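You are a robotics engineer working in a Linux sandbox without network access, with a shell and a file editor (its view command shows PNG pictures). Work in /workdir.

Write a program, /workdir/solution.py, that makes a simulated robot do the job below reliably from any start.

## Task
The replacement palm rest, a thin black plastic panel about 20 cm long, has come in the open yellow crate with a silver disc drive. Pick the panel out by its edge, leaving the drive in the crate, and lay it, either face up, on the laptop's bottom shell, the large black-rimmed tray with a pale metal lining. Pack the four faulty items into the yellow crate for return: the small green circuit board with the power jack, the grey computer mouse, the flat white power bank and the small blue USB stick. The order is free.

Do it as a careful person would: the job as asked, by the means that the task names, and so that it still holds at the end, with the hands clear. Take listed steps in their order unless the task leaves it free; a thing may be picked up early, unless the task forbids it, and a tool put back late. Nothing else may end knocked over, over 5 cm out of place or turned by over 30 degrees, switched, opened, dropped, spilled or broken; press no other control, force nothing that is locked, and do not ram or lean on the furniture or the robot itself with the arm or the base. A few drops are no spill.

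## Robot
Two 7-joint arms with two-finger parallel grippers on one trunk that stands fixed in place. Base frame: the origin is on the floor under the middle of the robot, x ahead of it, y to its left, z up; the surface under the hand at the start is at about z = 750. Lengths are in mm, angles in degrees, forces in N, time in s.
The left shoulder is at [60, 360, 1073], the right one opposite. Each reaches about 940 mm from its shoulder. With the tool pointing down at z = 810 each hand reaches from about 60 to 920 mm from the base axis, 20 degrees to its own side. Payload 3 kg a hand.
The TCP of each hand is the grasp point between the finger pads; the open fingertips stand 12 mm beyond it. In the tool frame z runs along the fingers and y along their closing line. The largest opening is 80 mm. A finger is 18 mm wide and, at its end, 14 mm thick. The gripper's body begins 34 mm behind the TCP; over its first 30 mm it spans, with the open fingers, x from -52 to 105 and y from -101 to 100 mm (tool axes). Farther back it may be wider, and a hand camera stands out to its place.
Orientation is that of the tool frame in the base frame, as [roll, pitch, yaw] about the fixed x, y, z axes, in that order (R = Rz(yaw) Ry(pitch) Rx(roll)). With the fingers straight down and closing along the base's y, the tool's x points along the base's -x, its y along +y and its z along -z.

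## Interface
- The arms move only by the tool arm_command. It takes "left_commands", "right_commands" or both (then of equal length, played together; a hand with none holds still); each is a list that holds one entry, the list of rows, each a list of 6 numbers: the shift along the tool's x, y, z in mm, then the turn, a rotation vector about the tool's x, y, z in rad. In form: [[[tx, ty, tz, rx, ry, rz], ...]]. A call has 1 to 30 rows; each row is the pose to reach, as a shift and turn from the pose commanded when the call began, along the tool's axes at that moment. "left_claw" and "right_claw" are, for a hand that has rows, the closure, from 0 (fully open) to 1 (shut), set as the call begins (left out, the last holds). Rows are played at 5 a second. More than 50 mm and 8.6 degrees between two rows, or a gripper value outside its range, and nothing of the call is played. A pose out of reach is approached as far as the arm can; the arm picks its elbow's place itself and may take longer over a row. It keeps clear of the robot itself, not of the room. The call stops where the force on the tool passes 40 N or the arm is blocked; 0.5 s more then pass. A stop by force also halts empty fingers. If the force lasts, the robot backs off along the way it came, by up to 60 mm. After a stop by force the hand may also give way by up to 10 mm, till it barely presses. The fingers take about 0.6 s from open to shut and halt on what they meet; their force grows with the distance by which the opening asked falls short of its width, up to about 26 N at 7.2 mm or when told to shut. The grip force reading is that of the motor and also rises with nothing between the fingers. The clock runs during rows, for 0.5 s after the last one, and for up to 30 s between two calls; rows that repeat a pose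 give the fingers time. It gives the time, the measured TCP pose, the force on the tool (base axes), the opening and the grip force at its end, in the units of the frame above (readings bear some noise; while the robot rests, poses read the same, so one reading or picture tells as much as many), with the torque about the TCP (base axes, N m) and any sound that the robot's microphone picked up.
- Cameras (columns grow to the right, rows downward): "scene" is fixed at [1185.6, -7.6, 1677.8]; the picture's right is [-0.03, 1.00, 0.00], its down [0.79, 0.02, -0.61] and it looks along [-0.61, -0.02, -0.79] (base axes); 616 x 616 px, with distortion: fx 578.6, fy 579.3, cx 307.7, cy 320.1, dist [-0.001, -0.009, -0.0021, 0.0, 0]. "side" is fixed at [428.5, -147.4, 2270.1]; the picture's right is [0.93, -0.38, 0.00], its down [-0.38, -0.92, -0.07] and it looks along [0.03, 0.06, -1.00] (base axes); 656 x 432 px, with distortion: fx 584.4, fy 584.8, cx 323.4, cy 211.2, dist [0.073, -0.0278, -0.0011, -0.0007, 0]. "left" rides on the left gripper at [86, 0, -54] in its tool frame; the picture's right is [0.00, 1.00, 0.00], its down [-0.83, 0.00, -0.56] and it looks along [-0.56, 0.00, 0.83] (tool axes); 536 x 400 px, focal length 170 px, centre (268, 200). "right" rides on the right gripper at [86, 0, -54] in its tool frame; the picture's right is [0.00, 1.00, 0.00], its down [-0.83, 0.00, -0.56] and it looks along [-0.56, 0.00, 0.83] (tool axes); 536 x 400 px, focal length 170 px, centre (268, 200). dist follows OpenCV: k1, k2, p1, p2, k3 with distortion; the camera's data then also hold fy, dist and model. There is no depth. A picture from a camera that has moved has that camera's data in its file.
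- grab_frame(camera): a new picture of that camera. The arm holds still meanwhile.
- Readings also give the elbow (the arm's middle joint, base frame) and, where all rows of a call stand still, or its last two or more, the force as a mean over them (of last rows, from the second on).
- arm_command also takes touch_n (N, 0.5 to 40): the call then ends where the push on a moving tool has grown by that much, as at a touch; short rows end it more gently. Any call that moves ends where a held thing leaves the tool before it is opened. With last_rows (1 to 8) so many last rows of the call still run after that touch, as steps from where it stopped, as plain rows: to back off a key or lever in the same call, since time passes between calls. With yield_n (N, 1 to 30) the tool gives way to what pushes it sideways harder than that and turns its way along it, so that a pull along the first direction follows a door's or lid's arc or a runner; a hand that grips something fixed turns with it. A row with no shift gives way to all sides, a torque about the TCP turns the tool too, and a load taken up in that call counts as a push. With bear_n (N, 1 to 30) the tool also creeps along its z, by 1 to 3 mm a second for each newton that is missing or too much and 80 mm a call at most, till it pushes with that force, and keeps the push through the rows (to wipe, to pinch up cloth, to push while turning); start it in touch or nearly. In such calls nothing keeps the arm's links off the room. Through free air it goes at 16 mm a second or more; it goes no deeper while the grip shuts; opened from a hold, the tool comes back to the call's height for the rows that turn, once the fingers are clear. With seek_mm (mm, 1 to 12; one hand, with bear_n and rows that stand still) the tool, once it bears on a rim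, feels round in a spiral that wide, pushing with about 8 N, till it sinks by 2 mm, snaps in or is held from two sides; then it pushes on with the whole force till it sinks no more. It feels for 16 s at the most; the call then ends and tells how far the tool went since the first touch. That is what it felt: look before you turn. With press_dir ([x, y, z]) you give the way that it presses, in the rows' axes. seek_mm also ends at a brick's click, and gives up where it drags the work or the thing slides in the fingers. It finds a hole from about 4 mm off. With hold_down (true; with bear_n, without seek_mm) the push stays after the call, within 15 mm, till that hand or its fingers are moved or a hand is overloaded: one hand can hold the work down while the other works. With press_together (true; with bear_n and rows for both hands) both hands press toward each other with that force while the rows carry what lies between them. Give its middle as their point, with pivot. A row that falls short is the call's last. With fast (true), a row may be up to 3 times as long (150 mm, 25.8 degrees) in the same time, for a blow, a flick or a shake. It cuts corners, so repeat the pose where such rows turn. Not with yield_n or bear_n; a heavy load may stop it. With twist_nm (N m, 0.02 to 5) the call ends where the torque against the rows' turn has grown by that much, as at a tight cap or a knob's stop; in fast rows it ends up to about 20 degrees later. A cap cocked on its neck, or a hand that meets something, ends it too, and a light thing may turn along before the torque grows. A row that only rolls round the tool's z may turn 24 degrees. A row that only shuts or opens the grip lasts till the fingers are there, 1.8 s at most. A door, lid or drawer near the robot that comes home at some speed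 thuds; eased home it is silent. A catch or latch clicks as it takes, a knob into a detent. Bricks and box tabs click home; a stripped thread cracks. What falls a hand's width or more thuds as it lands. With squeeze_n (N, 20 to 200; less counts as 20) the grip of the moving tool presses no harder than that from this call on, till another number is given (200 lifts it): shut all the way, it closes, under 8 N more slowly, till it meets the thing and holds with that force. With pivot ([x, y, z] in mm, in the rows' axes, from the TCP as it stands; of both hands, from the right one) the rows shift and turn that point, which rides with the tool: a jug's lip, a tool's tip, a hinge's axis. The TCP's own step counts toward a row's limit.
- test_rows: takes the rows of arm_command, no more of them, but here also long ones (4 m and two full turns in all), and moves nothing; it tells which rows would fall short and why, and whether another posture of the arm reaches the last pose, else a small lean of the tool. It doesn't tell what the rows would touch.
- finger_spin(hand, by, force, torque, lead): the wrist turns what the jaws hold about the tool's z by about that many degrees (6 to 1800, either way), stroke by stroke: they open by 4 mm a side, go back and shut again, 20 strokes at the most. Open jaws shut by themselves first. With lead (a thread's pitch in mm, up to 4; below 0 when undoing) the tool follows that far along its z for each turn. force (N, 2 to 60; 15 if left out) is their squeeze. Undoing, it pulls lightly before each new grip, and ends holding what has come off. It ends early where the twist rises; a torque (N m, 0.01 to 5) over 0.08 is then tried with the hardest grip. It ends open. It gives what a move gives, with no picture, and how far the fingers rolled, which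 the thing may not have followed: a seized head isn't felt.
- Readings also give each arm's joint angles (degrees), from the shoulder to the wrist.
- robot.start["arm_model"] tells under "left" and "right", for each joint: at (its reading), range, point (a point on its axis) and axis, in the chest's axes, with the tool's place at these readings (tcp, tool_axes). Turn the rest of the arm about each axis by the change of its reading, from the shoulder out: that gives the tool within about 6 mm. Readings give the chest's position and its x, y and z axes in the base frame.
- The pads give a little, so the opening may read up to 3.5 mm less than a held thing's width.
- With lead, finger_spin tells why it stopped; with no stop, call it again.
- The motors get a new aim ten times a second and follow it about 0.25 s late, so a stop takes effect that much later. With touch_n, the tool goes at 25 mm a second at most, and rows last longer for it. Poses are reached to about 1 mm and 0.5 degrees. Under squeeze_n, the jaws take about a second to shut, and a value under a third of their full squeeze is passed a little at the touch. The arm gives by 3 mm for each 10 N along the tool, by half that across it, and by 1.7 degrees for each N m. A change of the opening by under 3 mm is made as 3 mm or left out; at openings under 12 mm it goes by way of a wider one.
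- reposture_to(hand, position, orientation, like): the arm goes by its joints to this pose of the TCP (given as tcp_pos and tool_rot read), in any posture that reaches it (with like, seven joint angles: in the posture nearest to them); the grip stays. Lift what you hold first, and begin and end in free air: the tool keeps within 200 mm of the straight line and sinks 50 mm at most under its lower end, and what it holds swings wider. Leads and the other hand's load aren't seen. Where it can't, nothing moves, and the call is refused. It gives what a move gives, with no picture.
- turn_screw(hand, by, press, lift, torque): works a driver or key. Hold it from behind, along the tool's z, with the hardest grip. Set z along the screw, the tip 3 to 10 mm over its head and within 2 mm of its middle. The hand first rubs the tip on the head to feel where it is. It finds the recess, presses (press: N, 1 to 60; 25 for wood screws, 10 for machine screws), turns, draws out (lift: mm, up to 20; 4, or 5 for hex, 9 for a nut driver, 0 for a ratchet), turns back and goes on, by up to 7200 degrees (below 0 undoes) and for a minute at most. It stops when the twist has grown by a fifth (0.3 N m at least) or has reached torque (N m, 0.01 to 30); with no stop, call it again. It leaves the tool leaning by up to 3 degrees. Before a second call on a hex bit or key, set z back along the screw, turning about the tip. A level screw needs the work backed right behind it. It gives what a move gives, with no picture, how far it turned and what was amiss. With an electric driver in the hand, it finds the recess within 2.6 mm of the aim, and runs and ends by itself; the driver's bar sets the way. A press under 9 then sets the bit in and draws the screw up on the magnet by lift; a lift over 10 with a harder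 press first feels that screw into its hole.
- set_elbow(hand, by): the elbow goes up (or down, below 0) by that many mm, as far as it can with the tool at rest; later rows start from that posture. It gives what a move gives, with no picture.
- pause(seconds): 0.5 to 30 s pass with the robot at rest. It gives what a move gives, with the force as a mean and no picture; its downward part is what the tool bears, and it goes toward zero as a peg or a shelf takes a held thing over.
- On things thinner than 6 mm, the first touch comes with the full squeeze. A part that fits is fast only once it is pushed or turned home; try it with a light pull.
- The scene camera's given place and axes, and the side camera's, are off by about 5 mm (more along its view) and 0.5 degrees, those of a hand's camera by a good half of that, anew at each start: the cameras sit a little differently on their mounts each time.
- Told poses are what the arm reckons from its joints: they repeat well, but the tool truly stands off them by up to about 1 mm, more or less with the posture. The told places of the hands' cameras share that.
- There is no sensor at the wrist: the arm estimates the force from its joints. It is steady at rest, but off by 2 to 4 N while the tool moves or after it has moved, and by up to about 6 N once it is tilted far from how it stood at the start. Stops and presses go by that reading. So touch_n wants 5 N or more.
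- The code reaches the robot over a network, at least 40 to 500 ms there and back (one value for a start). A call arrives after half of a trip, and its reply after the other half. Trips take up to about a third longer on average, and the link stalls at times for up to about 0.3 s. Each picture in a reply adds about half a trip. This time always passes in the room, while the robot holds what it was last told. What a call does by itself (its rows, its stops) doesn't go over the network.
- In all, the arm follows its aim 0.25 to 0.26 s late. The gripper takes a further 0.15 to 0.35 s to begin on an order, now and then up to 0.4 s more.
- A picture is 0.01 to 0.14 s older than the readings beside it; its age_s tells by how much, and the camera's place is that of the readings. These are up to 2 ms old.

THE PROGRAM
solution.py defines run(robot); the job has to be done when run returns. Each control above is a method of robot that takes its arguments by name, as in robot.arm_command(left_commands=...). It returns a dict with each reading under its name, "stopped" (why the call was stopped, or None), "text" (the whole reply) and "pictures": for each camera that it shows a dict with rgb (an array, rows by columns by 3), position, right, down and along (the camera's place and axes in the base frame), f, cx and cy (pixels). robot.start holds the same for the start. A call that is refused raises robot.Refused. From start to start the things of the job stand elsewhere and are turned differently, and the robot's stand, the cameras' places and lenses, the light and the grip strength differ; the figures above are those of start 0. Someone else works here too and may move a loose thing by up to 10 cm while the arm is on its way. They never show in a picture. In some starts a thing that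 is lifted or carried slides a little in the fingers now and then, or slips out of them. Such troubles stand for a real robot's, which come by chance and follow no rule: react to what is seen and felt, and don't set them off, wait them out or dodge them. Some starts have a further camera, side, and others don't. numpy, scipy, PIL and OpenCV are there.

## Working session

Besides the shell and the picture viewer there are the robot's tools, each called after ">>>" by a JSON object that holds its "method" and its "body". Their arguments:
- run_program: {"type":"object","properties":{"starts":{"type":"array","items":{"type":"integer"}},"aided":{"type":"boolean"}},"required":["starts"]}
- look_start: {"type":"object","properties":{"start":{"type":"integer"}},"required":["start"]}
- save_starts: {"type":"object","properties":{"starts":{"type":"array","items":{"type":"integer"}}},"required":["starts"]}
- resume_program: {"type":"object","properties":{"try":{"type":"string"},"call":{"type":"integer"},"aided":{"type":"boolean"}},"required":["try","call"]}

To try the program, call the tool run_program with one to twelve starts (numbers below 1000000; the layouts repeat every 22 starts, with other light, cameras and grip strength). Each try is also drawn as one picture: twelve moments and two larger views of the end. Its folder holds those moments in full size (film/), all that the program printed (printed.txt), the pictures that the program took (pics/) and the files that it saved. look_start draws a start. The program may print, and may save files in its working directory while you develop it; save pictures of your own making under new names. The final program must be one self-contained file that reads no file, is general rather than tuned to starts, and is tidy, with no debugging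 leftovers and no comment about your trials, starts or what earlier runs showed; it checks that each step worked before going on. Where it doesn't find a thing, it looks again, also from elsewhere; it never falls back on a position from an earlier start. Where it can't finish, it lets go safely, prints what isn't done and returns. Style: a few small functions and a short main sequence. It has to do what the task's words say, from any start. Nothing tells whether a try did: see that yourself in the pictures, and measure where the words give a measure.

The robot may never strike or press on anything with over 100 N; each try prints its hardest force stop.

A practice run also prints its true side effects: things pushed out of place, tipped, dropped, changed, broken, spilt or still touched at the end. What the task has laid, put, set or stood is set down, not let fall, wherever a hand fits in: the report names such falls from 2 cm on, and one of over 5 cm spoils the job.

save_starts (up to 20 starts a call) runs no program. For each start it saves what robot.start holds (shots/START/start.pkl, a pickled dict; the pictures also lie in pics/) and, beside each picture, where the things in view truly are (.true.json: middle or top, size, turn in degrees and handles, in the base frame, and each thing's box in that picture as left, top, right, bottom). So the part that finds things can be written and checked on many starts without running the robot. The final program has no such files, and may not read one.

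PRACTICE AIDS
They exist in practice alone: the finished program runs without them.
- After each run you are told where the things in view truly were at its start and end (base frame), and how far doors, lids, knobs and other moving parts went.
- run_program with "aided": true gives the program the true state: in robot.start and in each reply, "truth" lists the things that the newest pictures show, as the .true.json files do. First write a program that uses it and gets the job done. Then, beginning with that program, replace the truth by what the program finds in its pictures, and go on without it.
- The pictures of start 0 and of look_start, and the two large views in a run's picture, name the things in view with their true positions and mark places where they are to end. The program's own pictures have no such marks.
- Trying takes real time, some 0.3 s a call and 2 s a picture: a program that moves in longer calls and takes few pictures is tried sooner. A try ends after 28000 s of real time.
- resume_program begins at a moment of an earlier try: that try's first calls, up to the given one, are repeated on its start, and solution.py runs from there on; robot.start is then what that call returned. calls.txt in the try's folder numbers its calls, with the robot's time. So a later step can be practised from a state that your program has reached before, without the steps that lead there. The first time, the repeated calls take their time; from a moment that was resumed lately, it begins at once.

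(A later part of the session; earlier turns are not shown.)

>>> {"method": "run_program", "body": {"starts": [55,56,57,58,59,60,61,62,63,64,65], "aided": true}}

```text
start 55: the program ran to its end; ended at 48 s after 28 calls; force stops 0; side effects: none; picture: runs/016_start55/film.png
truly, at the start (base frame, mm): palm rest middle [311.0, -37.0, 841.0], turned -179.0 degrees; laptop bottom shell middle [681.0, 33.0, 775.0], turned 90.0 degrees; power bank middle [395.0, 302.0, 758.0], turned -87.0 degrees; parts bin middle [326.0, -76.0, 812.0], turned -89.0 degrees; power jack board middle [256.0, 160.0, 757.0], turned 19.0 degrees; computer mouse middle [285.0, -367.0, 769.0], turned -69.0 degrees; usb stick middle [340.0, 164.0, 754.0], turned -71.0 degrees; tweezers middle [508.0, 306.0, 754.0], turned 90.0 degrees; tweezers leg middle [502.0, 303.0, 754.0], turned to -0.0 degrees (shut 0.0, open 6.0); steel parts dish middle [580.0, 350.0, 759.0], turned 86.0 degrees; soldering iron plug middle [565.0, -420.0, 807.0], turned 90.0 degrees; laptop speaker middle [733.0, 274.0, 756.0], turned 105.0 degrees; modem card middle [728.0, 315.0, 754.0], turned 78.0 degrees; soldering iron cord middle [682.0, -227.0, 777.0]; bit case lid middle [764.0, 297.0, 753.0], turned to 180.0 degrees (shut 0.0, open 180.0); latch block middle [774.0, 330.0, 757.0], turned 110.0 degrees
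truly, at the end (base frame, mm): palm rest middle [311.0, -37.0, 841.0], turned -179.0 degrees; laptop bottom shell middle [681.0, 33.0, 775.0], turned 90.0 degrees; power bank middle [395.0, 302.0, 758.0], turned -87.0 degrees; parts bin middle [326.0, -76.0, 812.0], turned -89.0 degrees; power jack board middle [256.0, 160.0, 757.0], turned 19.0 degrees; computer mouse middle [285.0, -367.0, 769.0], turned -69.0 degrees; usb stick middle [340.0, 164.0, 754.0], turned -71.0 degrees; tweezers leg middle [502.0, 303.0, 754.0], turned to -0.0 degrees (shut 0.0, open 6.0); tweezers middle [508.0, 306.0, 754.0], turned 90.0 degrees; steel parts dish middle [580.0, 350.0, 759.0], turned 86.0 degrees; small plastic cup middle [550.0, 530.0, 772.0], turned 90.0 degrees; soldering iron plug middle [565.0, -420.0, 807.0], turned 90.0 degrees; bench socket switch middle [565.0, -499.0, 789.0], turned to -14.0 degrees (shut -14.0, open 14.0); foam swab middle [568.0, 584.0, 753.0], turned 1.0 degrees; modem card middle [728.0, 315.0, 754.0], turned 78.0 degrees; laptop speaker middle [733.0, 274.0, 756.0], turned 105.0 degrees
truly, parts that move: tweezers leg turns from 0 (shut) to 6 (open) degrees: -0 at the start, -0 to -0 on the way, -0 at the end; bit case lid turns from 0 (shut) to 180 (open) degrees: 180 at the start, 180 to 180 on the way, 180 at the end; multimeter dial turns from 0 (shut) to 120 (open) degrees: 0 at the start, 0 to 0 on the way, 0 at the end; disc drive tray slides from 0 (shut) to 95 (open) mm: 0 at the start, 0 to 0 on the way, 0 at the end; bench socket switch turns from -14 (shut) to 14 (open) degrees: -14 at the start, -14 to -14 on the way, -14 at the end; fan rotor turns from 0 (shut) to 360 (open) degrees: 0 at the start, 0 to 0 on the way,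 0 at the end

start 56: the program ran to its end; ended at 42 s after 28 calls; force stops 0; side effects: none; picture: runs/016_start56/film.png
truly, at the start (base frame, mm): palm rest middle [414.0, -26.0, 847.0], turned -175.0 degrees; laptop bottom shell middle [781.0, 33.0, 775.0], turned 90.0 degrees; power bank middle [428.0, 360.0, 758.0], turned -136.0 degrees; parts bin middle [425.0, -75.0, 812.0], turned 95.0 degrees; power jack board middle [550.0, 156.0, 757.0], turned 173.0 degrees; computer mouse middle [489.0, -406.0, 769.0], turned -154.0 degrees; usb stick middle [501.0, 229.0, 754.0], turned 142.0 degrees; disc drive middle [414.0, -53.0, 816.0], turned -175.0 degrees; disc drive tray middle [410.0, -57.0, 806.0], slid to 0.0 (shut 0.0, open 95.0); soldering iron cord middle [782.0, -227.0, 777.0]; soldering iron plug middle [665.0, -420.0, 807.0], turned 90.0 degrees; tweezers leg middle [602.0, 303.0, 754.0], turned to -0.0 degrees (shut 0.0, open 6.0); tweezers middle [608.0, 306.0, 754.0], turned 90.0 degrees
truly, at the end (base frame, mm): palm rest middle [414.0, -26.0, 847.0], turned -175.0 degrees; laptop bottom shell middle [781.0, 33.0, 775.0], turned 90.0 degrees; power bank middle [428.0, 360.0, 758.0], turned -136.0 degrees; parts bin middle [425.0, -75.0, 812.0], turned 95.0 degrees; power jack board middle [550.0, 156.0, 757.0], turned 173.0 degrees; computer mouse middle [489.0, -406.0, 769.0], turned -154.0 degrees; usb stick middle [501.0, 229.0, 754.0], turned 142.0 degrees; tweezers leg middle [602.0, 303.0, 754.0], turned to -0.0 degrees (shut 0.0, open 6.0); tweezers middle [608.0, 306.0, 754.0], turned 90.0 degrees; steel parts dish middle [680.0, 350.0, 759.0], turned 86.0 degrees; small plastic cup middle [650.0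, 530.0, 772.0], turned 90.0 degrees; foam swab middle [668.0, 584.0, 753.0], turned 1.0 degrees; soldering iron plug middle [665.0, -420.0, 807.0], turned 90.0 degrees; disc drive middle [414.0, -53.0, 816.0], turned -175.0 degrees; bench socket switch middle [665.0, -498.0, 789.0], turned to -14.0 degrees (shut -14.0, open 14.0); disc drive tray middle [410.0, -57.0, 806.0], slid to 0.0 (shut 0.0, open 95.0)
truly, parts that move: disc drive tray slides from 0 (shut) to 95 (open) mm: 0 at the start, 0 to 0 on the way, 0 at the end; tweezers leg turns from 0 (shut) to 6 (open) degrees: -0 at the start, -0 to -0 on the way, -0 at the end; bench socket switch turns from -14 (shut) to 14 (open) degrees: -14 at the start, -14 to -14 on the way, -14 at the end; fan rotor turns from 0 (shut) to 360 (open) degrees: 0 at the start, 0 to 0 on the way, 0 at the end; bit case lid turns from 0 (shut) to 180 (open) degrees: 180 at the start, 180 to 180 on the way, 180 at the end

start 57: the program ran to its end; ended at 38 s after 28 calls; force stops 0; side effects: none; picture: runs/016_start57/film.png
truly, at the start (base frame, mm): palm rest middle [360.0, -50.0, 881.0], turned -180.0 degrees; laptop bottom shell middle [731.0, -17.0, 775.0], turned 90.0 degrees; power bank middle [442.0, 369.0, 758.0], turned 77.0 degrees; parts bin middle [380.0, -6.0, 812.0], turned 118.0 degrees; power jack board middle [305.0, 261.0, 757.0], turned -90.0 degrees; computer mouse middle [413.0, -518.0, 769.0], turned -95.0 degrees; usb stick middle [484.0, 212.0, 754.0], turned 171.0 degrees; disc drive eject button middle [377.0, -123.0, 890.0], slid to -0.0 (shut 0.0, open 2.0); disc drive tray middle [352.0, -69.0, 889.0], slid to 0.0 (shut 0.0, open 95.0); disc drive middle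 [356.0, -58.0, 890.0], turned -173.0 degrees; tweezers leg middle [552.0, 253.0, 754.0], turned to -0.0 degrees (shut 0.0, open 6.0); tweezers middle [558.0, 256.0, 754.0], turned 90.0 degrees; steel parts dish middle [630.0, 300.0, 759.0], turned 86.0 degrees; small plastic cup middle [600.0, 480.0, 772.0], turned 90.0 degrees; modem card middle [778.0, 265.0, 754.0], turned 78.0 degrees; laptop speaker middle [783.0, 224.0, 756.0], turned 105.0 degrees
truly, at the end (base frame, mm): palm rest middle [360.0, -50.0, 881.0], turned -180.0 degrees; laptop bottom shell middle [731.0, -17.0, 775.0], turned 90.0 degrees; power bank middle [442.0, 369.0, 758.0], turned 77.0 degrees; parts bin middle [380.0, -6.0, 812.0], turned 118.0 degrees; power jack board middle [305.0, 261.0, 757.0], turned -90.0 degrees; computer mouse middle [413.0, -518.0, 769.0], turned -95.0 degrees; usb stick middle [484.0, 212.0, 754.0], turned 171.0 degrees; tweezers leg middle [552.0, 253.0, 754.0], turned to -0.0 degrees (shut 0.0, open 6.0); tweezers middle [558.0, 256.0, 754.0], turned 90.0 degrees; small plastic cup middle [600.0, 480.0, 772.0], turned 90.0 degrees; steel parts dish middle [630.0, 300.0, 759.0], turned 86.0 degrees; multimeter middle [662.0, 600.0, 770.0], turned 90.0 degrees; soldering iron plug middle [615.0, -470.0, 807.0], turned 90.0 degrees; bench socket switch middle [615.0, -548.0, 789.0], turned to -14.0 degrees (shut -14.0, open 14.0); modem card middle [778.0, 265.0, 754.0], turned 78.0 degrees; laptop speaker middle [783.0, 224.0, 756.0], turned 105.0 degrees
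truly, parts that move: disc drive eject button slides from 0 (shut) to 2 (open) mm: -0 at the start, -0 to -0 on the way, -0 at the end; disc drive tray slides from 0 (shut) to 95 (open) mm: 0 at the start, 0 to 0 on the way, 0 at the end; tweezers leg turns from 0 (shut) to 6 (open) degrees: -0 at the start, -0 to -0 on the way, -0 at the end; bench socket switch turns from -14 (shut) to 14 (open) degrees: -14 at the start, -14 to -14 on the way, -14 at the end; fan rotor turns from 0 (shut) to 360 (open) degrees: 0 at the start, 0 to 0 on the way, 0 at the end; board holder jaw slides from 0 (shut) to 60 (open) mm: -0 at the start, -0 to -0 on the way, -0 at the end

start 58: the program ran to its end; ended at 50 s after 28 calls; force stops 0; side effects: none; picture: runs/016_start58/film.png
truly, at the start (base frame, mm): palm rest middle [410.0, 0.0, 881.0], turned 180.0 degrees; laptop bottom shell middle [781.0, 33.0, 775.0], turned 90.0 degrees; power bank middle [448.0, 549.0, 757.0], turned 44.0 degrees; parts bin middle [446.0, -38.0, 812.0], turned 124.0 degrees; power jack board middle [536.0, 293.0, 757.0], turned -14.0 degrees; computer mouse middle [380.0, -364.0, 769.0], turned -21.0 degrees; usb stick middle [461.0, 204.0, 754.0], turned 92.0 degrees; disc drive tray middle [402.0, -19.0, 889.0], slid to 0.0 (shut 0.0, open 95.0); disc drive middle [406.0, -8.0, 890.0], turned -173.0 degrees; small plastic cup middle [650.0, 530.0, 772.0], turned 90.0 degrees; tweezers leg middle [602.0, 303.0, 754.0], turned to -0.0 degrees (shut 0.0, open 6.0); tweezers middle [608.0, 306.0, 754.0], turned 90.0 degrees; steel parts dish middle [680.0, 350.0, 759.0], turned 86.0 degrees; foam swab middle [668.0, 584.0, 753.0], turned 1.0 degrees; multimeter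 dial middle [719.0, 650.0, 783.0], turned to 0.0 degrees (shut 0.0, open 120.0); multimeter middle [712.0, 650.0, 770.0], turned 90.0 degrees
truly, at the end (base frame, mm): palm rest middle [410.0, 0.0, 881.0], turned 180.0 degrees; laptop bottom shell middle [781.0, 33.0, 775.0], turned 90.0 degrees; power bank middle [448.0, 549.0, 757.0], turned 44.0 degrees; parts bin middle [446.0, -38.0, 812.0], turned 124.0 degrees; power jack board middle [536.0, 293.0, 757.0], turned -14.0 degrees; computer mouse middle [380.0, -364.0, 769.0], turned -21.0 degrees; usb stick middle [461.0, 204.0, 754.0], turned 92.0 degrees; small plastic cup middle [650.0, 530.0, 772.0], turned 90.0 degrees; foam swab middle [668.0, 584.0, 753.0], turned 1.0 degrees; multimeter dial middle [719.0, 650.0, 783.0], turned to 0.0 degrees (shut 0.0, open 120.0); multimeter middle [712.0, 650.0, 770.0], turned 90.0 degrees; lid middle [650.0, 820.0, 873.0], turned 90.0 degrees; tweezers leg middle [602.0, 303.0, 754.0], turned to -0.0 degrees (shut 0.0, open 6.0); tweezers middle [608.0, 306.0, 754.0], turned 90.0 degrees; steel parts dish middle [680.0, 350.0, 759.0], turned 86.0 degrees; alcohol bottle middle [650.0, 820.0, 813.0], turned 90.0 degrees
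truly, parts that move: disc drive tray slides from 0 (shut) to 95 (open) mm: 0 at the start, 0 to 0 on the way, 0 at the end; tweezers leg turns from 0 (shut) to 6 (open) degrees: -0 at the start, -0 to -0 on the way, -0 at the end; multimeter dial turns from 0 (shut) to 120 (open) degrees: 0 at the start, 0 to 0 on the way, 0 at the end; bench socket switch turns from -14 (shut) to 14 (open) degrees: -14 at the start, -14 to -14 on the way, -14 at the end; fan rotor turns from 0 (shut) to 360 (open) degrees: 0 at the start, 0 to 0 on the way, 0 at the end

start 59: the program ran to its end; ended at 36 s after 28 calls; force stops 0; side effects: none; picture: runs/016_start59/film.png
truly, at the start (base frame, mm): palm rest middle [332.0, -98.0, 832.0], turned 179.0 degrees; laptop bottom shell middle [731.0, -67.0, 775.0], turned 90.0 degrees; power bank middle [334.0, 444.0, 757.0], turned -39.0 degrees; parts bin middle [435.0, -191.0, 812.0], turned 179.0 degrees; power jack board middle [356.0, 270.0, 757.0], turned 132.0 degrees; computer mouse middle [442.0, -394.0, 769.0], turned -55.0 degrees; usb stick middle [478.0, 86.0, 754.0], turned -5.0 degrees; tweezers leg middle [552.0, 203.0, 754.0], turned to -0.0 degrees (shut 0.0, open 6.0); tweezers middle [558.0, 206.0, 754.0], turned 90.0 degrees; soldering iron cord middle [732.0, -327.0, 777.0]; steel parts dish middle [630.0, 250.0, 759.0], turned 86.0 degrees; small plastic cup middle [600.0, 430.0, 772.0], turned 90.0 degrees; laptop display middle [746.0, -81.0, 758.0], turned 90.0 degrees; display hinge rail middle [791.0, -265.0, 754.0], turned 177.0 degrees
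truly, at the end (base frame, mm): palm rest middle [332.0, -98.0, 832.0], turned 179.0 degrees; laptop bottom shell middle [731.0, -67.0, 775.0], turned 90.0 degrees; power bank middle [334.0, 444.0, 757.0], turned -39.0 degrees; parts bin middle [435.0, -191.0, 812.0], turned 179.0 degrees; power jack board middle [356.0, 270.0, 757.0], turned 132.0 degrees; computer mouse middle [442.0, -394.0, 769.0], turned -55.0 degrees; usb stick middle [478.0, 86.0, 754.0], turned -5.0 degrees; small plastic cup middle [600.0, 430.0, 772.0], turned 90.0 degrees; foam swab middle [618.0, 484.0, 753.0], turned 1.0 degrees; soldering iron plug middle [615.0, -520.0, 807.0], turned 90.0 degrees; tweezers leg middle [552.0, 203.0, 754.0], turned to -0.0 degrees (shut 0.0, open 6.0); tweezers middle [558.0, 206.0, 754.0], turned 90.0 degrees; multimeter dial middle [669.0, 550.0, 783.0], turned to 0.0 degrees (shut 0.0, open 120.0); multimeter middle [662.0, 550.0, 770.0], turned 90.0 degrees; steel parts dish middle [630.0, 250.0, 759.0], turned 86.0 degrees; bench socket switch middle [615.0, -598.0, 789.0], turned to -14.0 degrees (shut -14.0, open 14.0)
truly, parts that move: tweezers leg turns from 0 (shut) to 6 (open) degrees: -0 at the start, -0 to -0 on the way, -0 at the end; multimeter dial turns from 0 (shut) to 120 (open) degrees: 0 at the start, 0 to 0 on the way, 0 at the end; disc drive tray slides from 0 (shut) to 95 (open) mm: 0 at the start, 0 to 0 on the way, 0 at the end; fan rotor turns from 0 (shut) to 360 (open) degrees: 0 at the start, 0 to 0 on the way, 0 at the end; disc drive eject button slides from 0 (shut) to 2 (open) mm: -0 at the start, -0 to -0 on the way, -0 at the end; bench socket switch turns from -14 (shut) to 14 (open) degrees: -14 at the start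, -14 to -14 on the way, -14 at the end

start 60: the program ran to its end; ended at 39 s after 28 calls; force stops 0; side effects: none; picture: runs/016_start60/film.png
truly, at the start (base frame, mm): palm rest middle [395.0, -44.0, 832.0], turned -167.0 degrees; laptop bottom shell middle [781.0, -17.0, 775.0], turned 90.0 degrees; power bank middle [360.0, 326.0, 758.0], turned 168.0 degrees; parts bin middle [490.0, 7.0, 812.0], turned 13.0 degrees; power jack board middle [339.0, 133.0, 757.0], turned 98.0 degrees; computer mouse middle [543.0, -450.0, 769.0], turned -105.0 degrees; usb stick middle [464.0, 383.0, 754.0], turned 28.0 degrees; disc drive eject button middle [382.0, -120.0, 815.0], slid to -0.0 (shut 0.0, open 2.0); disc drive middle [359.0, -56.0, 804.0], turned -167.0 degrees; disc drive tray middle [359.0, -67.0, 800.0], slid to 0.0 (shut 0.0, open 95.0); soldering iron cord middle [782.0, -277.0, 777.0]; soldering iron plug middle [665.0, -470.0, 807.0], turned 90.0 degrees; tweezers leg middle [602.0, 253.0, 754.0], turned to -0.0 degrees (shut 0.0, open 6.0); tweezers middle [608.0, 256.0, 754.0], turned 90.0 degrees; steel parts dish middle [680.0, 300.0, 759.0], turned 86.0 degrees
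truly, at the end (base frame, mm): palm rest middle [395.0, -44.0, 832.0], turned -167.0 degrees; laptop bottom shell middle [781.0, -17.0, 775.0], turned 90.0 degrees; power bank middle [360.0, 326.0, 758.0], turned 168.0 degrees; parts bin middle [490.0, 7.0, 812.0], turned 13.0 degrees; power jack board middle [339.0, 133.0, 757.0], turned 98.0 degrees; computer mouse middle [543.0, -450.0, 769.0], turned -105.0 degrees; usb stick middle [464.0, 383.0, 754.0], turned 28.0 degrees; tweezers leg middle [602.0, 253.0, 754.0], turned to -0.0 degrees (shut 0.0, open 6.0); tweezers middle [608.0, 256.0, 754.0], turned 90.0 degrees; small plastic cup middle [650.0, 480.0, 772.0], turned 90.0 degrees; steel parts dish middle [680.0, 300.0, 759.0], turned 86.0 degrees; disc drive middle [359.0, -56.0, 804.0], turned -167.0 degrees; soldering iron plug middle [665.0, -470.0, 807.0], turned 90.0 degrees; foam swab middle [668.0, 534.0, 753.0], turned 1.0 degrees; disc drive tray middle [359.0, -67.0, 800.0], slid to 0.0 (shut 0.0, open 95.0); bench socket switch middle [665.0, -549.0, 789.0], turned to -14.0 degrees (shut -14.0, open 14.0)
truly, parts that move: disc drive eject button slides from 0 (shut) to 2 (open) mm: -0 at the start, -0 to -0 on the way, -0 at the end; disc drive tray slides from 0 (shut) to 95 (open) mm: 0 at the start, 0 to 0 on the way, 0 at the end; tweezers leg turns from 0 (shut) to 6 (open) degrees: -0 at the start, -0 to -0 on the way, -0 at the end; fan rotor turns from 0 (shut) to 360 (open) degrees: 0 at the start, 0 to 0 on the way, 0 at the end; bench socket switch turns from -14 (shut) to 14 (open) degrees: -14 at the start, -14 to -14 on the way, -14 at the end

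start 61: the program ran to its end; ended at 48 s after 28 calls; force stops 0; side effects: none; picture: runs/016_start61/film.png
truly, at the start (base frame, mm): palm rest middle [360.0, -100.0, 881.0], turned -180.0 degrees; laptop bottom shell middle [731.0, -67.0, 775.0], turned 90.0 degrees; power bank middle [421.0, 464.0, 757.0], turned 20.0 degrees; parts bin middle [381.0, -57.0, 812.0], turned 26.0 degrees; power jack board middle [416.0, 149.0, 757.0], turned 172.0 degrees; computer mouse middle [357.0, -383.0, 769.0], turned -110.0 degrees; usb stick middle [323.0, 130.0, 754.0], turned 40.0 degrees; small plastic cup middle [600.0, 430.0, 772.0], turned 90.0 degrees; steel parts dish middle [630.0, 250.0, 759.0], turned 86.0 degrees; tweezers leg middle [552.0, 203.0, 754.0], turned to -0.0 degrees (shut 0.0, open 6.0); tweezers middle [558.0, 206.0, 754.0], turned 90.0 degrees; foam swab middle [618.0, 484.0, 753.0], turned 1.0 degrees; disc drive middle [356.0, -108.0, 890.0], turned -173.0 degrees; disc drive tray middle [352.0, -119.0, 889.0], slid to 0.0 (shut 0.0, open 95.0); multimeter dial middle [669.0, 550.0, 783.0], turned to 0.0 degrees (shut 0.0, open 120.0); soldering iron cord middle [732.0, -327.0, 777.0]
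truly, at the end (base frame, mm): palm rest middle [360.0, -100.0, 881.0], turned -180.0 degrees; laptop bottom shell middle [731.0, -67.0, 775.0], turned 90.0 degrees; power bank middle [421.0, 464.0, 757.0], turned 20.0 degrees; parts bin middle [381.0, -57.0, 812.0], turned 26.0 degrees; power jack board middle [416.0, 149.0, 757.0], turned 172.0 degrees; computer mouse middle [357.0, -383.0, 769.0], turned -110.0 degrees; usb stick middle [323.0, 130.0, 754.0], turned 40.0 degrees; small plastic cup middle [600.0, 430.0, 772.0], turned 90.0 degrees; foam swab middle [618.0, 484.0, 753.0], turned 1.0 degrees; multimeter dial middle [669.0, 550.0, 783.0], turned to 0.0 degrees (shut 0.0, open 120.0); multimeter middle [662.0, 550.0, 770.0], turned 90.0 degrees; lid middle [600.0, 720.0, 873.0], turned 90.0 degrees; alcohol bottle middle [600.0, 720.0, 813.0], turned 90.0 degrees; tweezers leg middle [552.0, 203.0, 754.0], turned to -0.0 degrees (shut 0.0, open 6.0); steel parts dish middle [630.0, 250.0, 759.0], turned 86.0 degrees; tweezers middle [558.0, 206.0, 754.0], turned 90.0 degrees
truly, parts that move: tweezers leg turns from 0 (shut) to 6 (open) degrees: -0 at the start, -0 to -0 on the way, -0 at the end; disc drive tray slides from 0 (shut) to 95 (open) mm: 0 at the start, 0 to 0 on the way, 0 at the end; multimeter dial turns from 0 (shut) to 120 (open) degrees: 0 at the start, 0 to 0 on the way, 0 at the end; fan rotor turns from 0 (shut) to 360 (open) degrees: 0 at the start, 0 to 0 on the way, 0 at the end; disc drive eject button slides from 0 (shut) to 2 (open) mm: -0 at the start, -0 to -0 on the way, -0 at the end; bench socket switch turns from -14 (shut) to 14 (open) degrees: -14 at the start, -14 to -14 on the way, -14 at the end

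start 62: the program ran to its end; ended at 35 s after 28 calls; force stops 0; side effects: none; picture: runs/016_start62/film.png
truly, at the start (base frame, mm): palm rest middle [410.0, -50.0, 881.0], turned 180.0 degrees; laptop bottom shell middle [781.0, -17.0, 775.0], turned 90.0 degrees; power bank middle [541.0, 380.0, 758.0], turned -89.0 degrees; parts bin middle [475.0, -33.0, 812.0], turned 62.0 degrees; power jack board middle [360.0, 170.0, 757.0], turned 66.0 degrees; computer mouse middle [472.0, -254.0, 769.0], turned -68.0 degrees; usb stick middle [459.0, 185.0, 754.0], turned -81.0 degrees; disc drive eject button middle [427.0, -123.0, 890.0], slid to -0.0 (shut 0.0, open 2.0); disc drive tray middle [402.0, -69.0, 889.0], slid to 0.0 (shut 0.0, open 95.0); disc drive middle [406.0, -58.0, 890.0], turned -173.0 degrees; tweezers leg middle [602.0, 253.0, 754.0], turned to -0.0 degrees (shut 0.0, open 6.0); tweezers middle [608.0, 256.0, 754.0], turned 90.0 degrees; soldering iron plug middle [665.0, -470.0, 807.0], turned 90.0 degrees; soldering iron cord middle [782.0, -277.0, 777.0]; steel parts dish middle [680.0, 300.0, 759.0], turned 86.0 degrees; small plastic cup middle [650.0, 480.0, 772.0], turned 90.0 degrees
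truly, at the end (base frame, mm): palm rest middle [410.0, -50.0, 881.0], turned 180.0 degrees; laptop bottom shell middle [781.0, -17.0, 775.0], turned 90.0 degrees; power bank middle [541.0, 380.0, 758.0], turned -89.0 degrees; parts bin middle [475.0, -33.0, 812.0], turned 62.0 degrees; power jack board middle [360.0, 170.0, 757.0], turned 66.0 degrees; computer mouse middle [472.0, -254.0, 769.0], turned -68.0 degrees; usb stick middle [459.0, 185.0, 754.0], turned -81.0 degrees; small plastic cup middle [650.0, 480.0, 772.0], turned 90.0 degrees; tweezers leg middle [602.0, 253.0, 754.0], turned to -0.0 degrees (shut 0.0, open 6.0); tweezers middle [608.0, 256.0, 754.0], turned 90.0 degrees; steel parts dish middle [680.0, 300.0, 759.0], turned 86.0 degrees; foam swab middle [668.0, 534.0, 753.0], turned 1.0 degrees; multimeter dial middle [719.0, 600.0, 783.0], turned to 0.0 degrees (shut 0.0, open 120.0); multimeter middle [712.0, 600.0, 770.0], turned 90.0 degrees; modem card middle [828.0, 265.0, 754.0], turned 78.0 degrees; laptop speaker middle [833.0, 224.0, 756.0], turned 105.0 degrees
truly, parts that move: disc drive eject button slides from 0 (shut) to 2 (open) mm: -0 at the start, -0 to -0 on the way, -0 at the end; disc drive tray slides from 0 (shut) to 95 (open) mm: 0 at the start, 0 to 0 on the way, 0 at the end; tweezers leg turns from 0 (shut) to 6 (open) degrees: -0 at the start, -0 to -0 on the way, -0 at the end; fan rotor turns from 0 (shut) to 360 (open) degrees: 0 at the start, 0 to 0 on the way, 0 at the end; bench socket switch turns from -14 (shut) to 14 (open) degrees: -14 at the start, -14 to -14 on the way, -14 at the end; multimeter dial turns from 0 (shut) to 120 (open) degrees: 0 at the start, 0 to 0 on the way, 0 at the end

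start 63: the program ran to its end; ended at 36 s after 28 calls; force stops 0; side effects: none; picture: runs/016_start63/film.png
truly, at the start (base frame, mm): palm rest middle [499.0, -14.0, 834.0], turned 171.0 degrees; laptop bottom shell middle [881.0, 33.0, 775.0], turned 90.0 degrees; power bank middle [552.0, 419.0, 758.0], turned 74.0 degrees; parts bin middle [597.0, -26.0, 812.0], turned -9.0 degrees; power jack board middle [471.0, 266.0, 757.0], turned -43.0 degrees; computer mouse middle [580.0, -432.0, 769.0], turned 68.0 degrees; usb stick middle [608.0, 219.0, 754.0], turned -31.0 degrees; disc drive middle [477.0, -29.0, 811.0], turned 171.0 degrees; disc drive tray middle [475.0, -39.0, 806.0], slid to 0.0 (shut 0.0, open 95.0); tweezers leg middle [702.0, 303.0, 754.0], turned to -0.0 degrees (shut 0.0, open 6.0); tweezers middle [708.0, 306.0, 754.0], turned 90.0 degrees
truly, at the end (base frame, mm): palm rest middle [499.0, -14.0, 834.0], turned 171.0 degrees; laptop bottom shell middle [881.0, 33.0, 775.0], turned 90.0 degrees; power bank middle [552.0, 419.0, 758.0], turned 74.0 degrees; parts bin middle [597.0, -26.0, 812.0], turned -9.0 degrees; power jack board middle [471.0, 266.0, 757.0], turned -43.0 degrees; computer mouse middle [580.0, -432.0, 769.0], turned 68.0 degrees; usb stick middle [608.0, 219.0, 754.0], turned -31.0 degrees; tweezers leg middle [702.0, 303.0, 754.0], turned to -0.0 degrees (shut 0.0, open 6.0); tweezers middle [708.0, 306.0, 754.0], turned 90.0 degrees; small plastic cup middle [750.0, 530.0, 772.0], turned 90.0 degrees; steel parts dish middle [780.0, 350.0, 759.0], turned 86.0 degrees; foam swab middle [768.0, 584.0, 753.0], turned 1.0 degrees; multimeter dial middle [819.0, 650.0, 783.0], turned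 to 0.0 degrees (shut 0.0, open 120.0); multimeter middle [812.0, 650.0, 770.0], turned 90.0 degrees; modem card middle [928.0, 315.0, 754.0], turned 78.0 degrees
truly, parts that move: disc drive tray slides from 0 (shut) to 95 (open) mm: 0 at the start, 0 to 0 on the way, 0 at the end; tweezers leg turns from 0 (shut) to 6 (open) degrees: -0 at the start, -0 to -0 on the way, -0 at the end; bench socket switch turns from -14 (shut) to 14 (open) degrees: -14 at the start, -14 to -14 on the way, -14 at the end; multimeter dial turns from 0 (shut) to 120 (open) degrees: 0 at the start, 0 to 0 on the way, 0 at the end

start 64: the program ran to its end; ended at 40 s after 28 calls; force stops 0; side effects: none; picture: runs/016_start64/film.png
truly, at the start (base frame, mm): palm rest middle [410.0, -50.0, 881.0], turned -180.0 degrees; laptop bottom shell middle [781.0, -17.0, 775.0], turned 90.0 degrees; power bank middle [407.0, 338.0, 758.0], turned 48.0 degrees; parts bin middle [405.0, -120.0, 812.0], turned 2.0 degrees; power jack board middle [439.0, 217.0, 757.0], turned 50.0 degrees; computer mouse middle [506.0, -390.0, 769.0], turned 7.0 degrees; usb stick middle [517.0, 44.0, 754.0], turned 135.0 degrees; disc drive eject button middle [427.0, -123.0, 890.0], slid to -0.0 (shut 0.0, open 2.0); disc drive tray middle [402.0, -69.0, 889.0], slid to 0.0 (shut 0.0, open 95.0); disc drive middle [406.0, -58.0, 890.0], turned -173.0 degrees; soldering iron plug middle [665.0, -470.0, 807.0], turned 90.0 degrees; soldering iron cord middle [782.0, -277.0, 777.0]; tweezers leg middle [602.0, 253.0, 754.0], turned to -0.0 degrees (shut 0.0, open 6.0); tweezers middle [608.0, 256.0, 754.0], turned 90.0 degrees; bench socket switch middle [665.0, -548.0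, 789.0], turned to -14.0 degrees (shut -14.0, open 14.0)
truly, at the end (base frame, mm): palm rest middle [410.0, -50.0, 881.0], turned -180.0 degrees; laptop bottom shell middle [781.0, -17.0, 775.0], turned 90.0 degrees; power bank middle [407.0, 338.0, 758.0], turned 48.0 degrees; parts bin middle [405.0, -120.0, 812.0], turned 2.0 degrees; power jack board middle [439.0, 217.0, 757.0], turned 50.0 degrees; computer mouse middle [506.0, -390.0, 769.0], turned 7.0 degrees; usb stick middle [517.0, 44.0, 754.0], turned 135.0 degrees; tweezers leg middle [602.0, 253.0, 754.0], turned to -0.0 degrees (shut 0.0, open 6.0); tweezers middle [608.0, 256.0, 754.0], turned 90.0 degrees; small plastic cup middle [650.0, 480.0, 772.0], turned 90.0 degrees; steel parts dish middle [680.0, 300.0, 759.0], turned 86.0 degrees; foam swab middle [668.0, 534.0, 753.0], turned 1.0 degrees; disc drive middle [406.0, -58.0, 890.0], turned -173.0 degrees; disc drive tray middle [402.0, -69.0, 889.0], slid to 0.0 (shut 0.0, open 95.0); soldering iron plug middle [665.0, -470.0, 807.0], turned 90.0 degrees; disc drive eject button middle [427.0, -123.0, 890.0], slid to -0.0 (shut 0.0, open 2.0)
truly, parts that move: disc drive eject button slides from 0 (shut) to 2 (open) mm: -0 at the start, -0 to -0 on the way, -0 at the end; disc drive tray slides from 0 (shut) to 95 (open) mm: 0 at the start, 0 to 0 on the way, 0 at the end; tweezers leg turns from 0 (shut) to 6 (open) degrees: -0 at the start, -0 to -0 on the way, -0 at the end; bench socket switch turns from -14 (shut) to 14 (open) degrees: -14 at the start, -14 to -14 on the way, -14 at the end; fan rotor turns from 0 (shut) to 360 (open) degrees: 0 at the start, 0 to 0 on the way, 0 at the end

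start 65: the program ran to its end; ended at 46 s after 28 calls; force stops 0; side effects: none; picture: runs/016_start65/film.png
truly, at the start (base frame, mm): palm rest middle [360.0, -100.0, 881.0], turned -180.0 degrees; laptop bottom shell middle [731.0, -67.0, 775.0], turned 90.0 degrees; power bank middle [397.0, 459.0, 757.0], turned -165.0 degrees; parts bin middle [412.0, -129.0, 812.0], turned -88.0 degrees; power jack board middle [376.0, 294.0, 757.0], turned -54.0 degrees; computer mouse middle [374.0, -367.0, 769.0], turned 31.0 degrees; usb stick middle [505.0, 129.0, 754.0], turned 48.0 degrees; disc drive middle [356.0, -108.0, 890.0], turned -173.0 degrees; disc drive tray middle [352.0, -119.0, 889.0], slid to 0.0 (shut 0.0, open 95.0); tweezers leg middle [552.0, 203.0, 754.0], turned to -0.0 degrees (shut 0.0, open 6.0); tweezers middle [558.0, 206.0, 754.0], turned 90.0 degrees; soldering iron cord middle [732.0, -327.0, 777.0]; steel parts dish middle [630.0, 250.0, 759.0], turned 86.0 degrees; laptop display middle [746.0, -81.0, 758.0], turned 90.0 degrees; small plastic cup middle [600.0, 430.0, 772.0], turned 90.0 degrees; display hinge rail middle [791.0, -265.0, 754.0], turned 177.0 degrees
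truly, at the end (base frame, mm): palm rest middle [360.0, -100.0, 881.0], turned -180.0 degrees; laptop bottom shell middle [731.0, -67.0, 775.0], turned 90.0 degrees; power bank middle [397.0, 459.0, 757.0], turned -165.0 degrees; parts bin middle [412.0, -129.0, 812.0], turned -88.0 degrees; power jack board middle [376.0, 294.0, 757.0], turned -54.0 degrees; computer mouse middle [374.0, -367.0, 769.0], turned 31.0 degrees; usb stick middle [505.0, 129.0, 754.0], turned 48.0 degrees; small plastic cup middle [600.0, 430.0, 772.0], turned 90.0 degrees; foam swab middle [618.0, 484.0, 753.0], turned 1.0 degrees; multimeter dial middle [669.0, 550.0, 783.0], turned to 0.0 degrees (shut 0.0, open 120.0); lid middle [600.0, 720.0, 873.0], turned 90.0 degrees; multimeter middle [662.0, 550.0, 770.0], turned 90.0 degrees; tweezers leg middle [552.0, 203.0, 754.0], turned to -0.0 degrees (shut 0.0, open 6.0); alcohol bottle middle [600.0, 720.0, 813.0], turned 90.0 degrees; tweezers middle [558.0, 206.0, 754.0], turned 90.0 degrees; steel parts dish middle [630.0, 250.0, 759.0], turned 86.0 degrees
truly, parts that move: disc drive tray slides from 0 (shut) to 95 (open) mm: 0 at the start, 0 to 0 on the way, 0 at the end; tweezers leg turns from 0 (shut) to 6 (open) degrees: -0 at the start, -0 to -0 on the way, -0 at the end; multimeter dial turns from 0 (shut) to 120 (open) degrees: 0 at the start, 0 to 0 on the way, 0 at the end; fan rotor turns from 0 (shut) to 360 (open) degrees: 0 at the start, 0 to 0 on the way, 0 at the end; disc drive eject button slides from 0 (shut) to 2 (open) mm: -0 at the start, -0 to -0 on the way, -0 at the end; bench socket switch turns from -14 (shut) to 14 (open) degrees: -14 at the start, -14 to -14 on the way, -14 at the end
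```

```bash
cd /workdir && ls . dev runs | head -100 && cat dev/lib0.py
```

```text
.:
dev
mk
pics
runs
shots
solution.py
start0
v

dev:
e1.py
e2.py
lib0.py
mont.py
tab.py
vis.py

runs:
003_start15
004_start1
005_start3
006_start1
007_start3
008_start10
008_start15
009_start1
009_start3
010_start3
011_start3
012_start10
012_start21
013_start21
014_start12
014_start16
015_start44
015_start45
015_start46
015_start47
015_start48
015_start49
015_start50
015_start51
015_start52
015_start53
015_start54
016_start55
016_start56
016_start57
016_start58
016_start59
016_start60
016_start61
016_start62
016_start63
016_start64
016_start65
import numpy as np, pickle
from scipy.spatial.transform import Rotation as Rot
def unit(v):
    v=np.asarray(v,float); return v/np.linalg.norm(v)
def frame(z,x):
    z=unit(z); x=np.asarray(x,float); x=unit(x-z*(x@z)); return np.column_stack([x,np.cross(z,x),z])
def frame_y(z,y):
    z=unit(z); y=np.asarray(y,float); y=unit(y-z*(y@z)); return np.column_stack([np.cross(y,z),y,z])
def rot(axis,deg): return Rot.from_rotvec(unit(axis)*np.radians(deg)).as_matrix()
def down(yaw=0): return rot([0,0,1],yaw)@np.diag([-1.,1,-1])
def hdir(a): return np.array([np.cos(np.radians(a)),np.sin(np.radians(a)),0])
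Z=np.array([0,0,1.])
class Bot:
    def __init__(s,robot): s.r=robot; s.last=robot.start; s.n=0
    def pose(s,h): return np.array(s.last[h+'_tcp_pos']), Rot.from_euler('xyz',s.last[h+'_tool_rot'],degrees=True).as_matrix()
    def say(s,h,tag=''):
        r=s.last
        print(tag,h,r['time'],r[h+'_tcp_pos'],r[h+'_tool_rot'],'F',r[h+'_contact_force'],'T',r[h+'_wrist_torque'],'w',r[h+'_gripper_width'],r[h+'_finger_force'],r['stopped'],list(r.get('pictures',{})))
    def path(s,h,poses,step=40,turn=7,claw=None,hold=0,**kw):
        p,R=s.pose(h); W=[]
        for q,Q in poses:
            q=np.asarray(q,float); Q=R if Q is None else Q
            rv=Rot.from_matrix(R.T@Q).as_rotvec()
            n=max(1,int(np.ceil(max(np.linalg.norm(q-p)/step,np.degrees(np.linalg.norm(rv))/turn))))
            W+=[(p+(q-p)*k/n,R@Rot.from_rotvec(rv*k/n).as_matrix()) for k in range(1,n+1)]
            p,R=q,Q
        W+=[W[-1]]*hold
        while W:
            p0,R0=s.pose(h); part,W=W[:30],W[30:]
            rows=[[*map(float,R0.T@(q-p0)),*map(float,Rot.from_matrix(R0.T@Q).as_rotvec())] for q,Q in part]
            a={h+'_commands':[rows],**kw}
            if claw is not None: a[h+'_claw']=claw
            s.last=s.r.arm_command(**a)
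            if s.last['stopped']: break
        s.say(h); return s.last
    def move(s,h,p,R=None,**kw): return s.path(h,[(p,R)],**kw)
    def grip(s,h,c,n=5,**kw):
        s.last=s.r.arm_command(**{h+'_commands':[[[0]*6]*n],h+'_claw':c},**kw); s.say(h,'grip'); return s.last
    def repost(s,h,p,R,like=None):
        a=dict(hand=h,position=[float(v) for v in p],orientation=[float(v) for v in Rot.from_matrix(R).as_euler('xyz',degrees=True)])
        if like is not None: a['like']=[float(v) for v in like]
        s.last=s.r.reposture_to(**a); s.say(h,'repost'); print('   ',s.last[h+'_joint angles']); return s.last
    def shot(s,c):
        r=s.r.grab_frame(camera=c); s.seen=r; return r['pictures'][c]
    def truth(s,r=None): return {t['name']:t for t in (r or s.r.start)['truth']}
    def look(s,h,target,d,elev,az,**kw):
        """camera d from target, looking along azimuth az, elev degrees below the horizon"""
        al=hdir(az)*np.cos(np.radians(elev))-Z*np.sin(np.radians(elev))
        R=down(az)@rot([0,1,0],-(elev-56)*-1)
        c=np.asarray(target,float)-al*d
        return s.move(h,c-R@[86,0,-54],R,**kw)
def axis_rot(a,t):
    K=np.array([[0,-a[2],a[1]],[a[2],0,-a[0]],[-a[1],a[0],0]]); return np.eye(3)+np.sin(t)*K+(1-np.cos(t))*K@K
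class Kin:
    def __init__(s,start,h):
        m=start['arm_model'][h]; C=np.array(start['chest axes']).T; o=np.array(start['chest position'])
        s.at=np.radians(m['at']); s.lo,s.hi=np.radians(m['range']).T
        s.pt=np.array(m['point'])@C.T+o; s.ax=np.array([unit(C@a) for a in m['axis']])
        s.p=C@m['tcp']+o; s.R=C@np.array(m['tool_axes']).T
    def fk(s,q):
        R=np.eye(3); t=np.zeros(3); P=[];A=[]
        for p,a,d in zip(s.pt,s.ax,q-s.at):
            P.append(R@p+t); A.append(R@a); Q=axis_rot(a,d); t=t+R@(p-Q@p); R=R@Q
        return R@s.p+t,R@s.R,np.array(P),np.array(A)
    def ik(s,p,R,q,n=60):
        q=q.copy(); mid=(s.lo+s.hi)/2; half=(s.hi-s.lo)/2
        for i in range(n):
            t,Q,P,A=s.fk(q); e=np.r_[(p-t)/300,Rot.from_matrix(R@Q.T).as_rotvec()]
            J=np.vstack([np.cross(A,t-P).T/300,A.T]); Ji=J.T@np.linalg.inv(J@J.T+1e-3*np.eye(6))
            d=Ji@e
            if i<n-8: d+=(np.eye(7)-Ji@J)@(-0.3*((q-mid)/half)**5)
            q=np.clip(q+d*min(1,0.4/max(abs(d).max(),1e-9)),s.lo,s.hi)
        return q,np.linalg.norm(e)<0.005,np.degrees(np.minimum(q-s.lo,s.hi-q).min())
    def sols(s,p,R,k=12):
        rs=np.random.RandomState(0); out=[]
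        for i in range(k):
            q=s.at.copy()
            if i: q+=rs.uniform(-1,1,7)*[.8,.5,.8,.3,2,1,2.5]
            q,ok,m=s.ik(p,R,np.clip(q,s.lo,s.hi))
            if ok and all(abs(q-o[0]).max()>.3 for o in out): out.append((q,m,s.fk(q)[2][4][2]))
        return out
```

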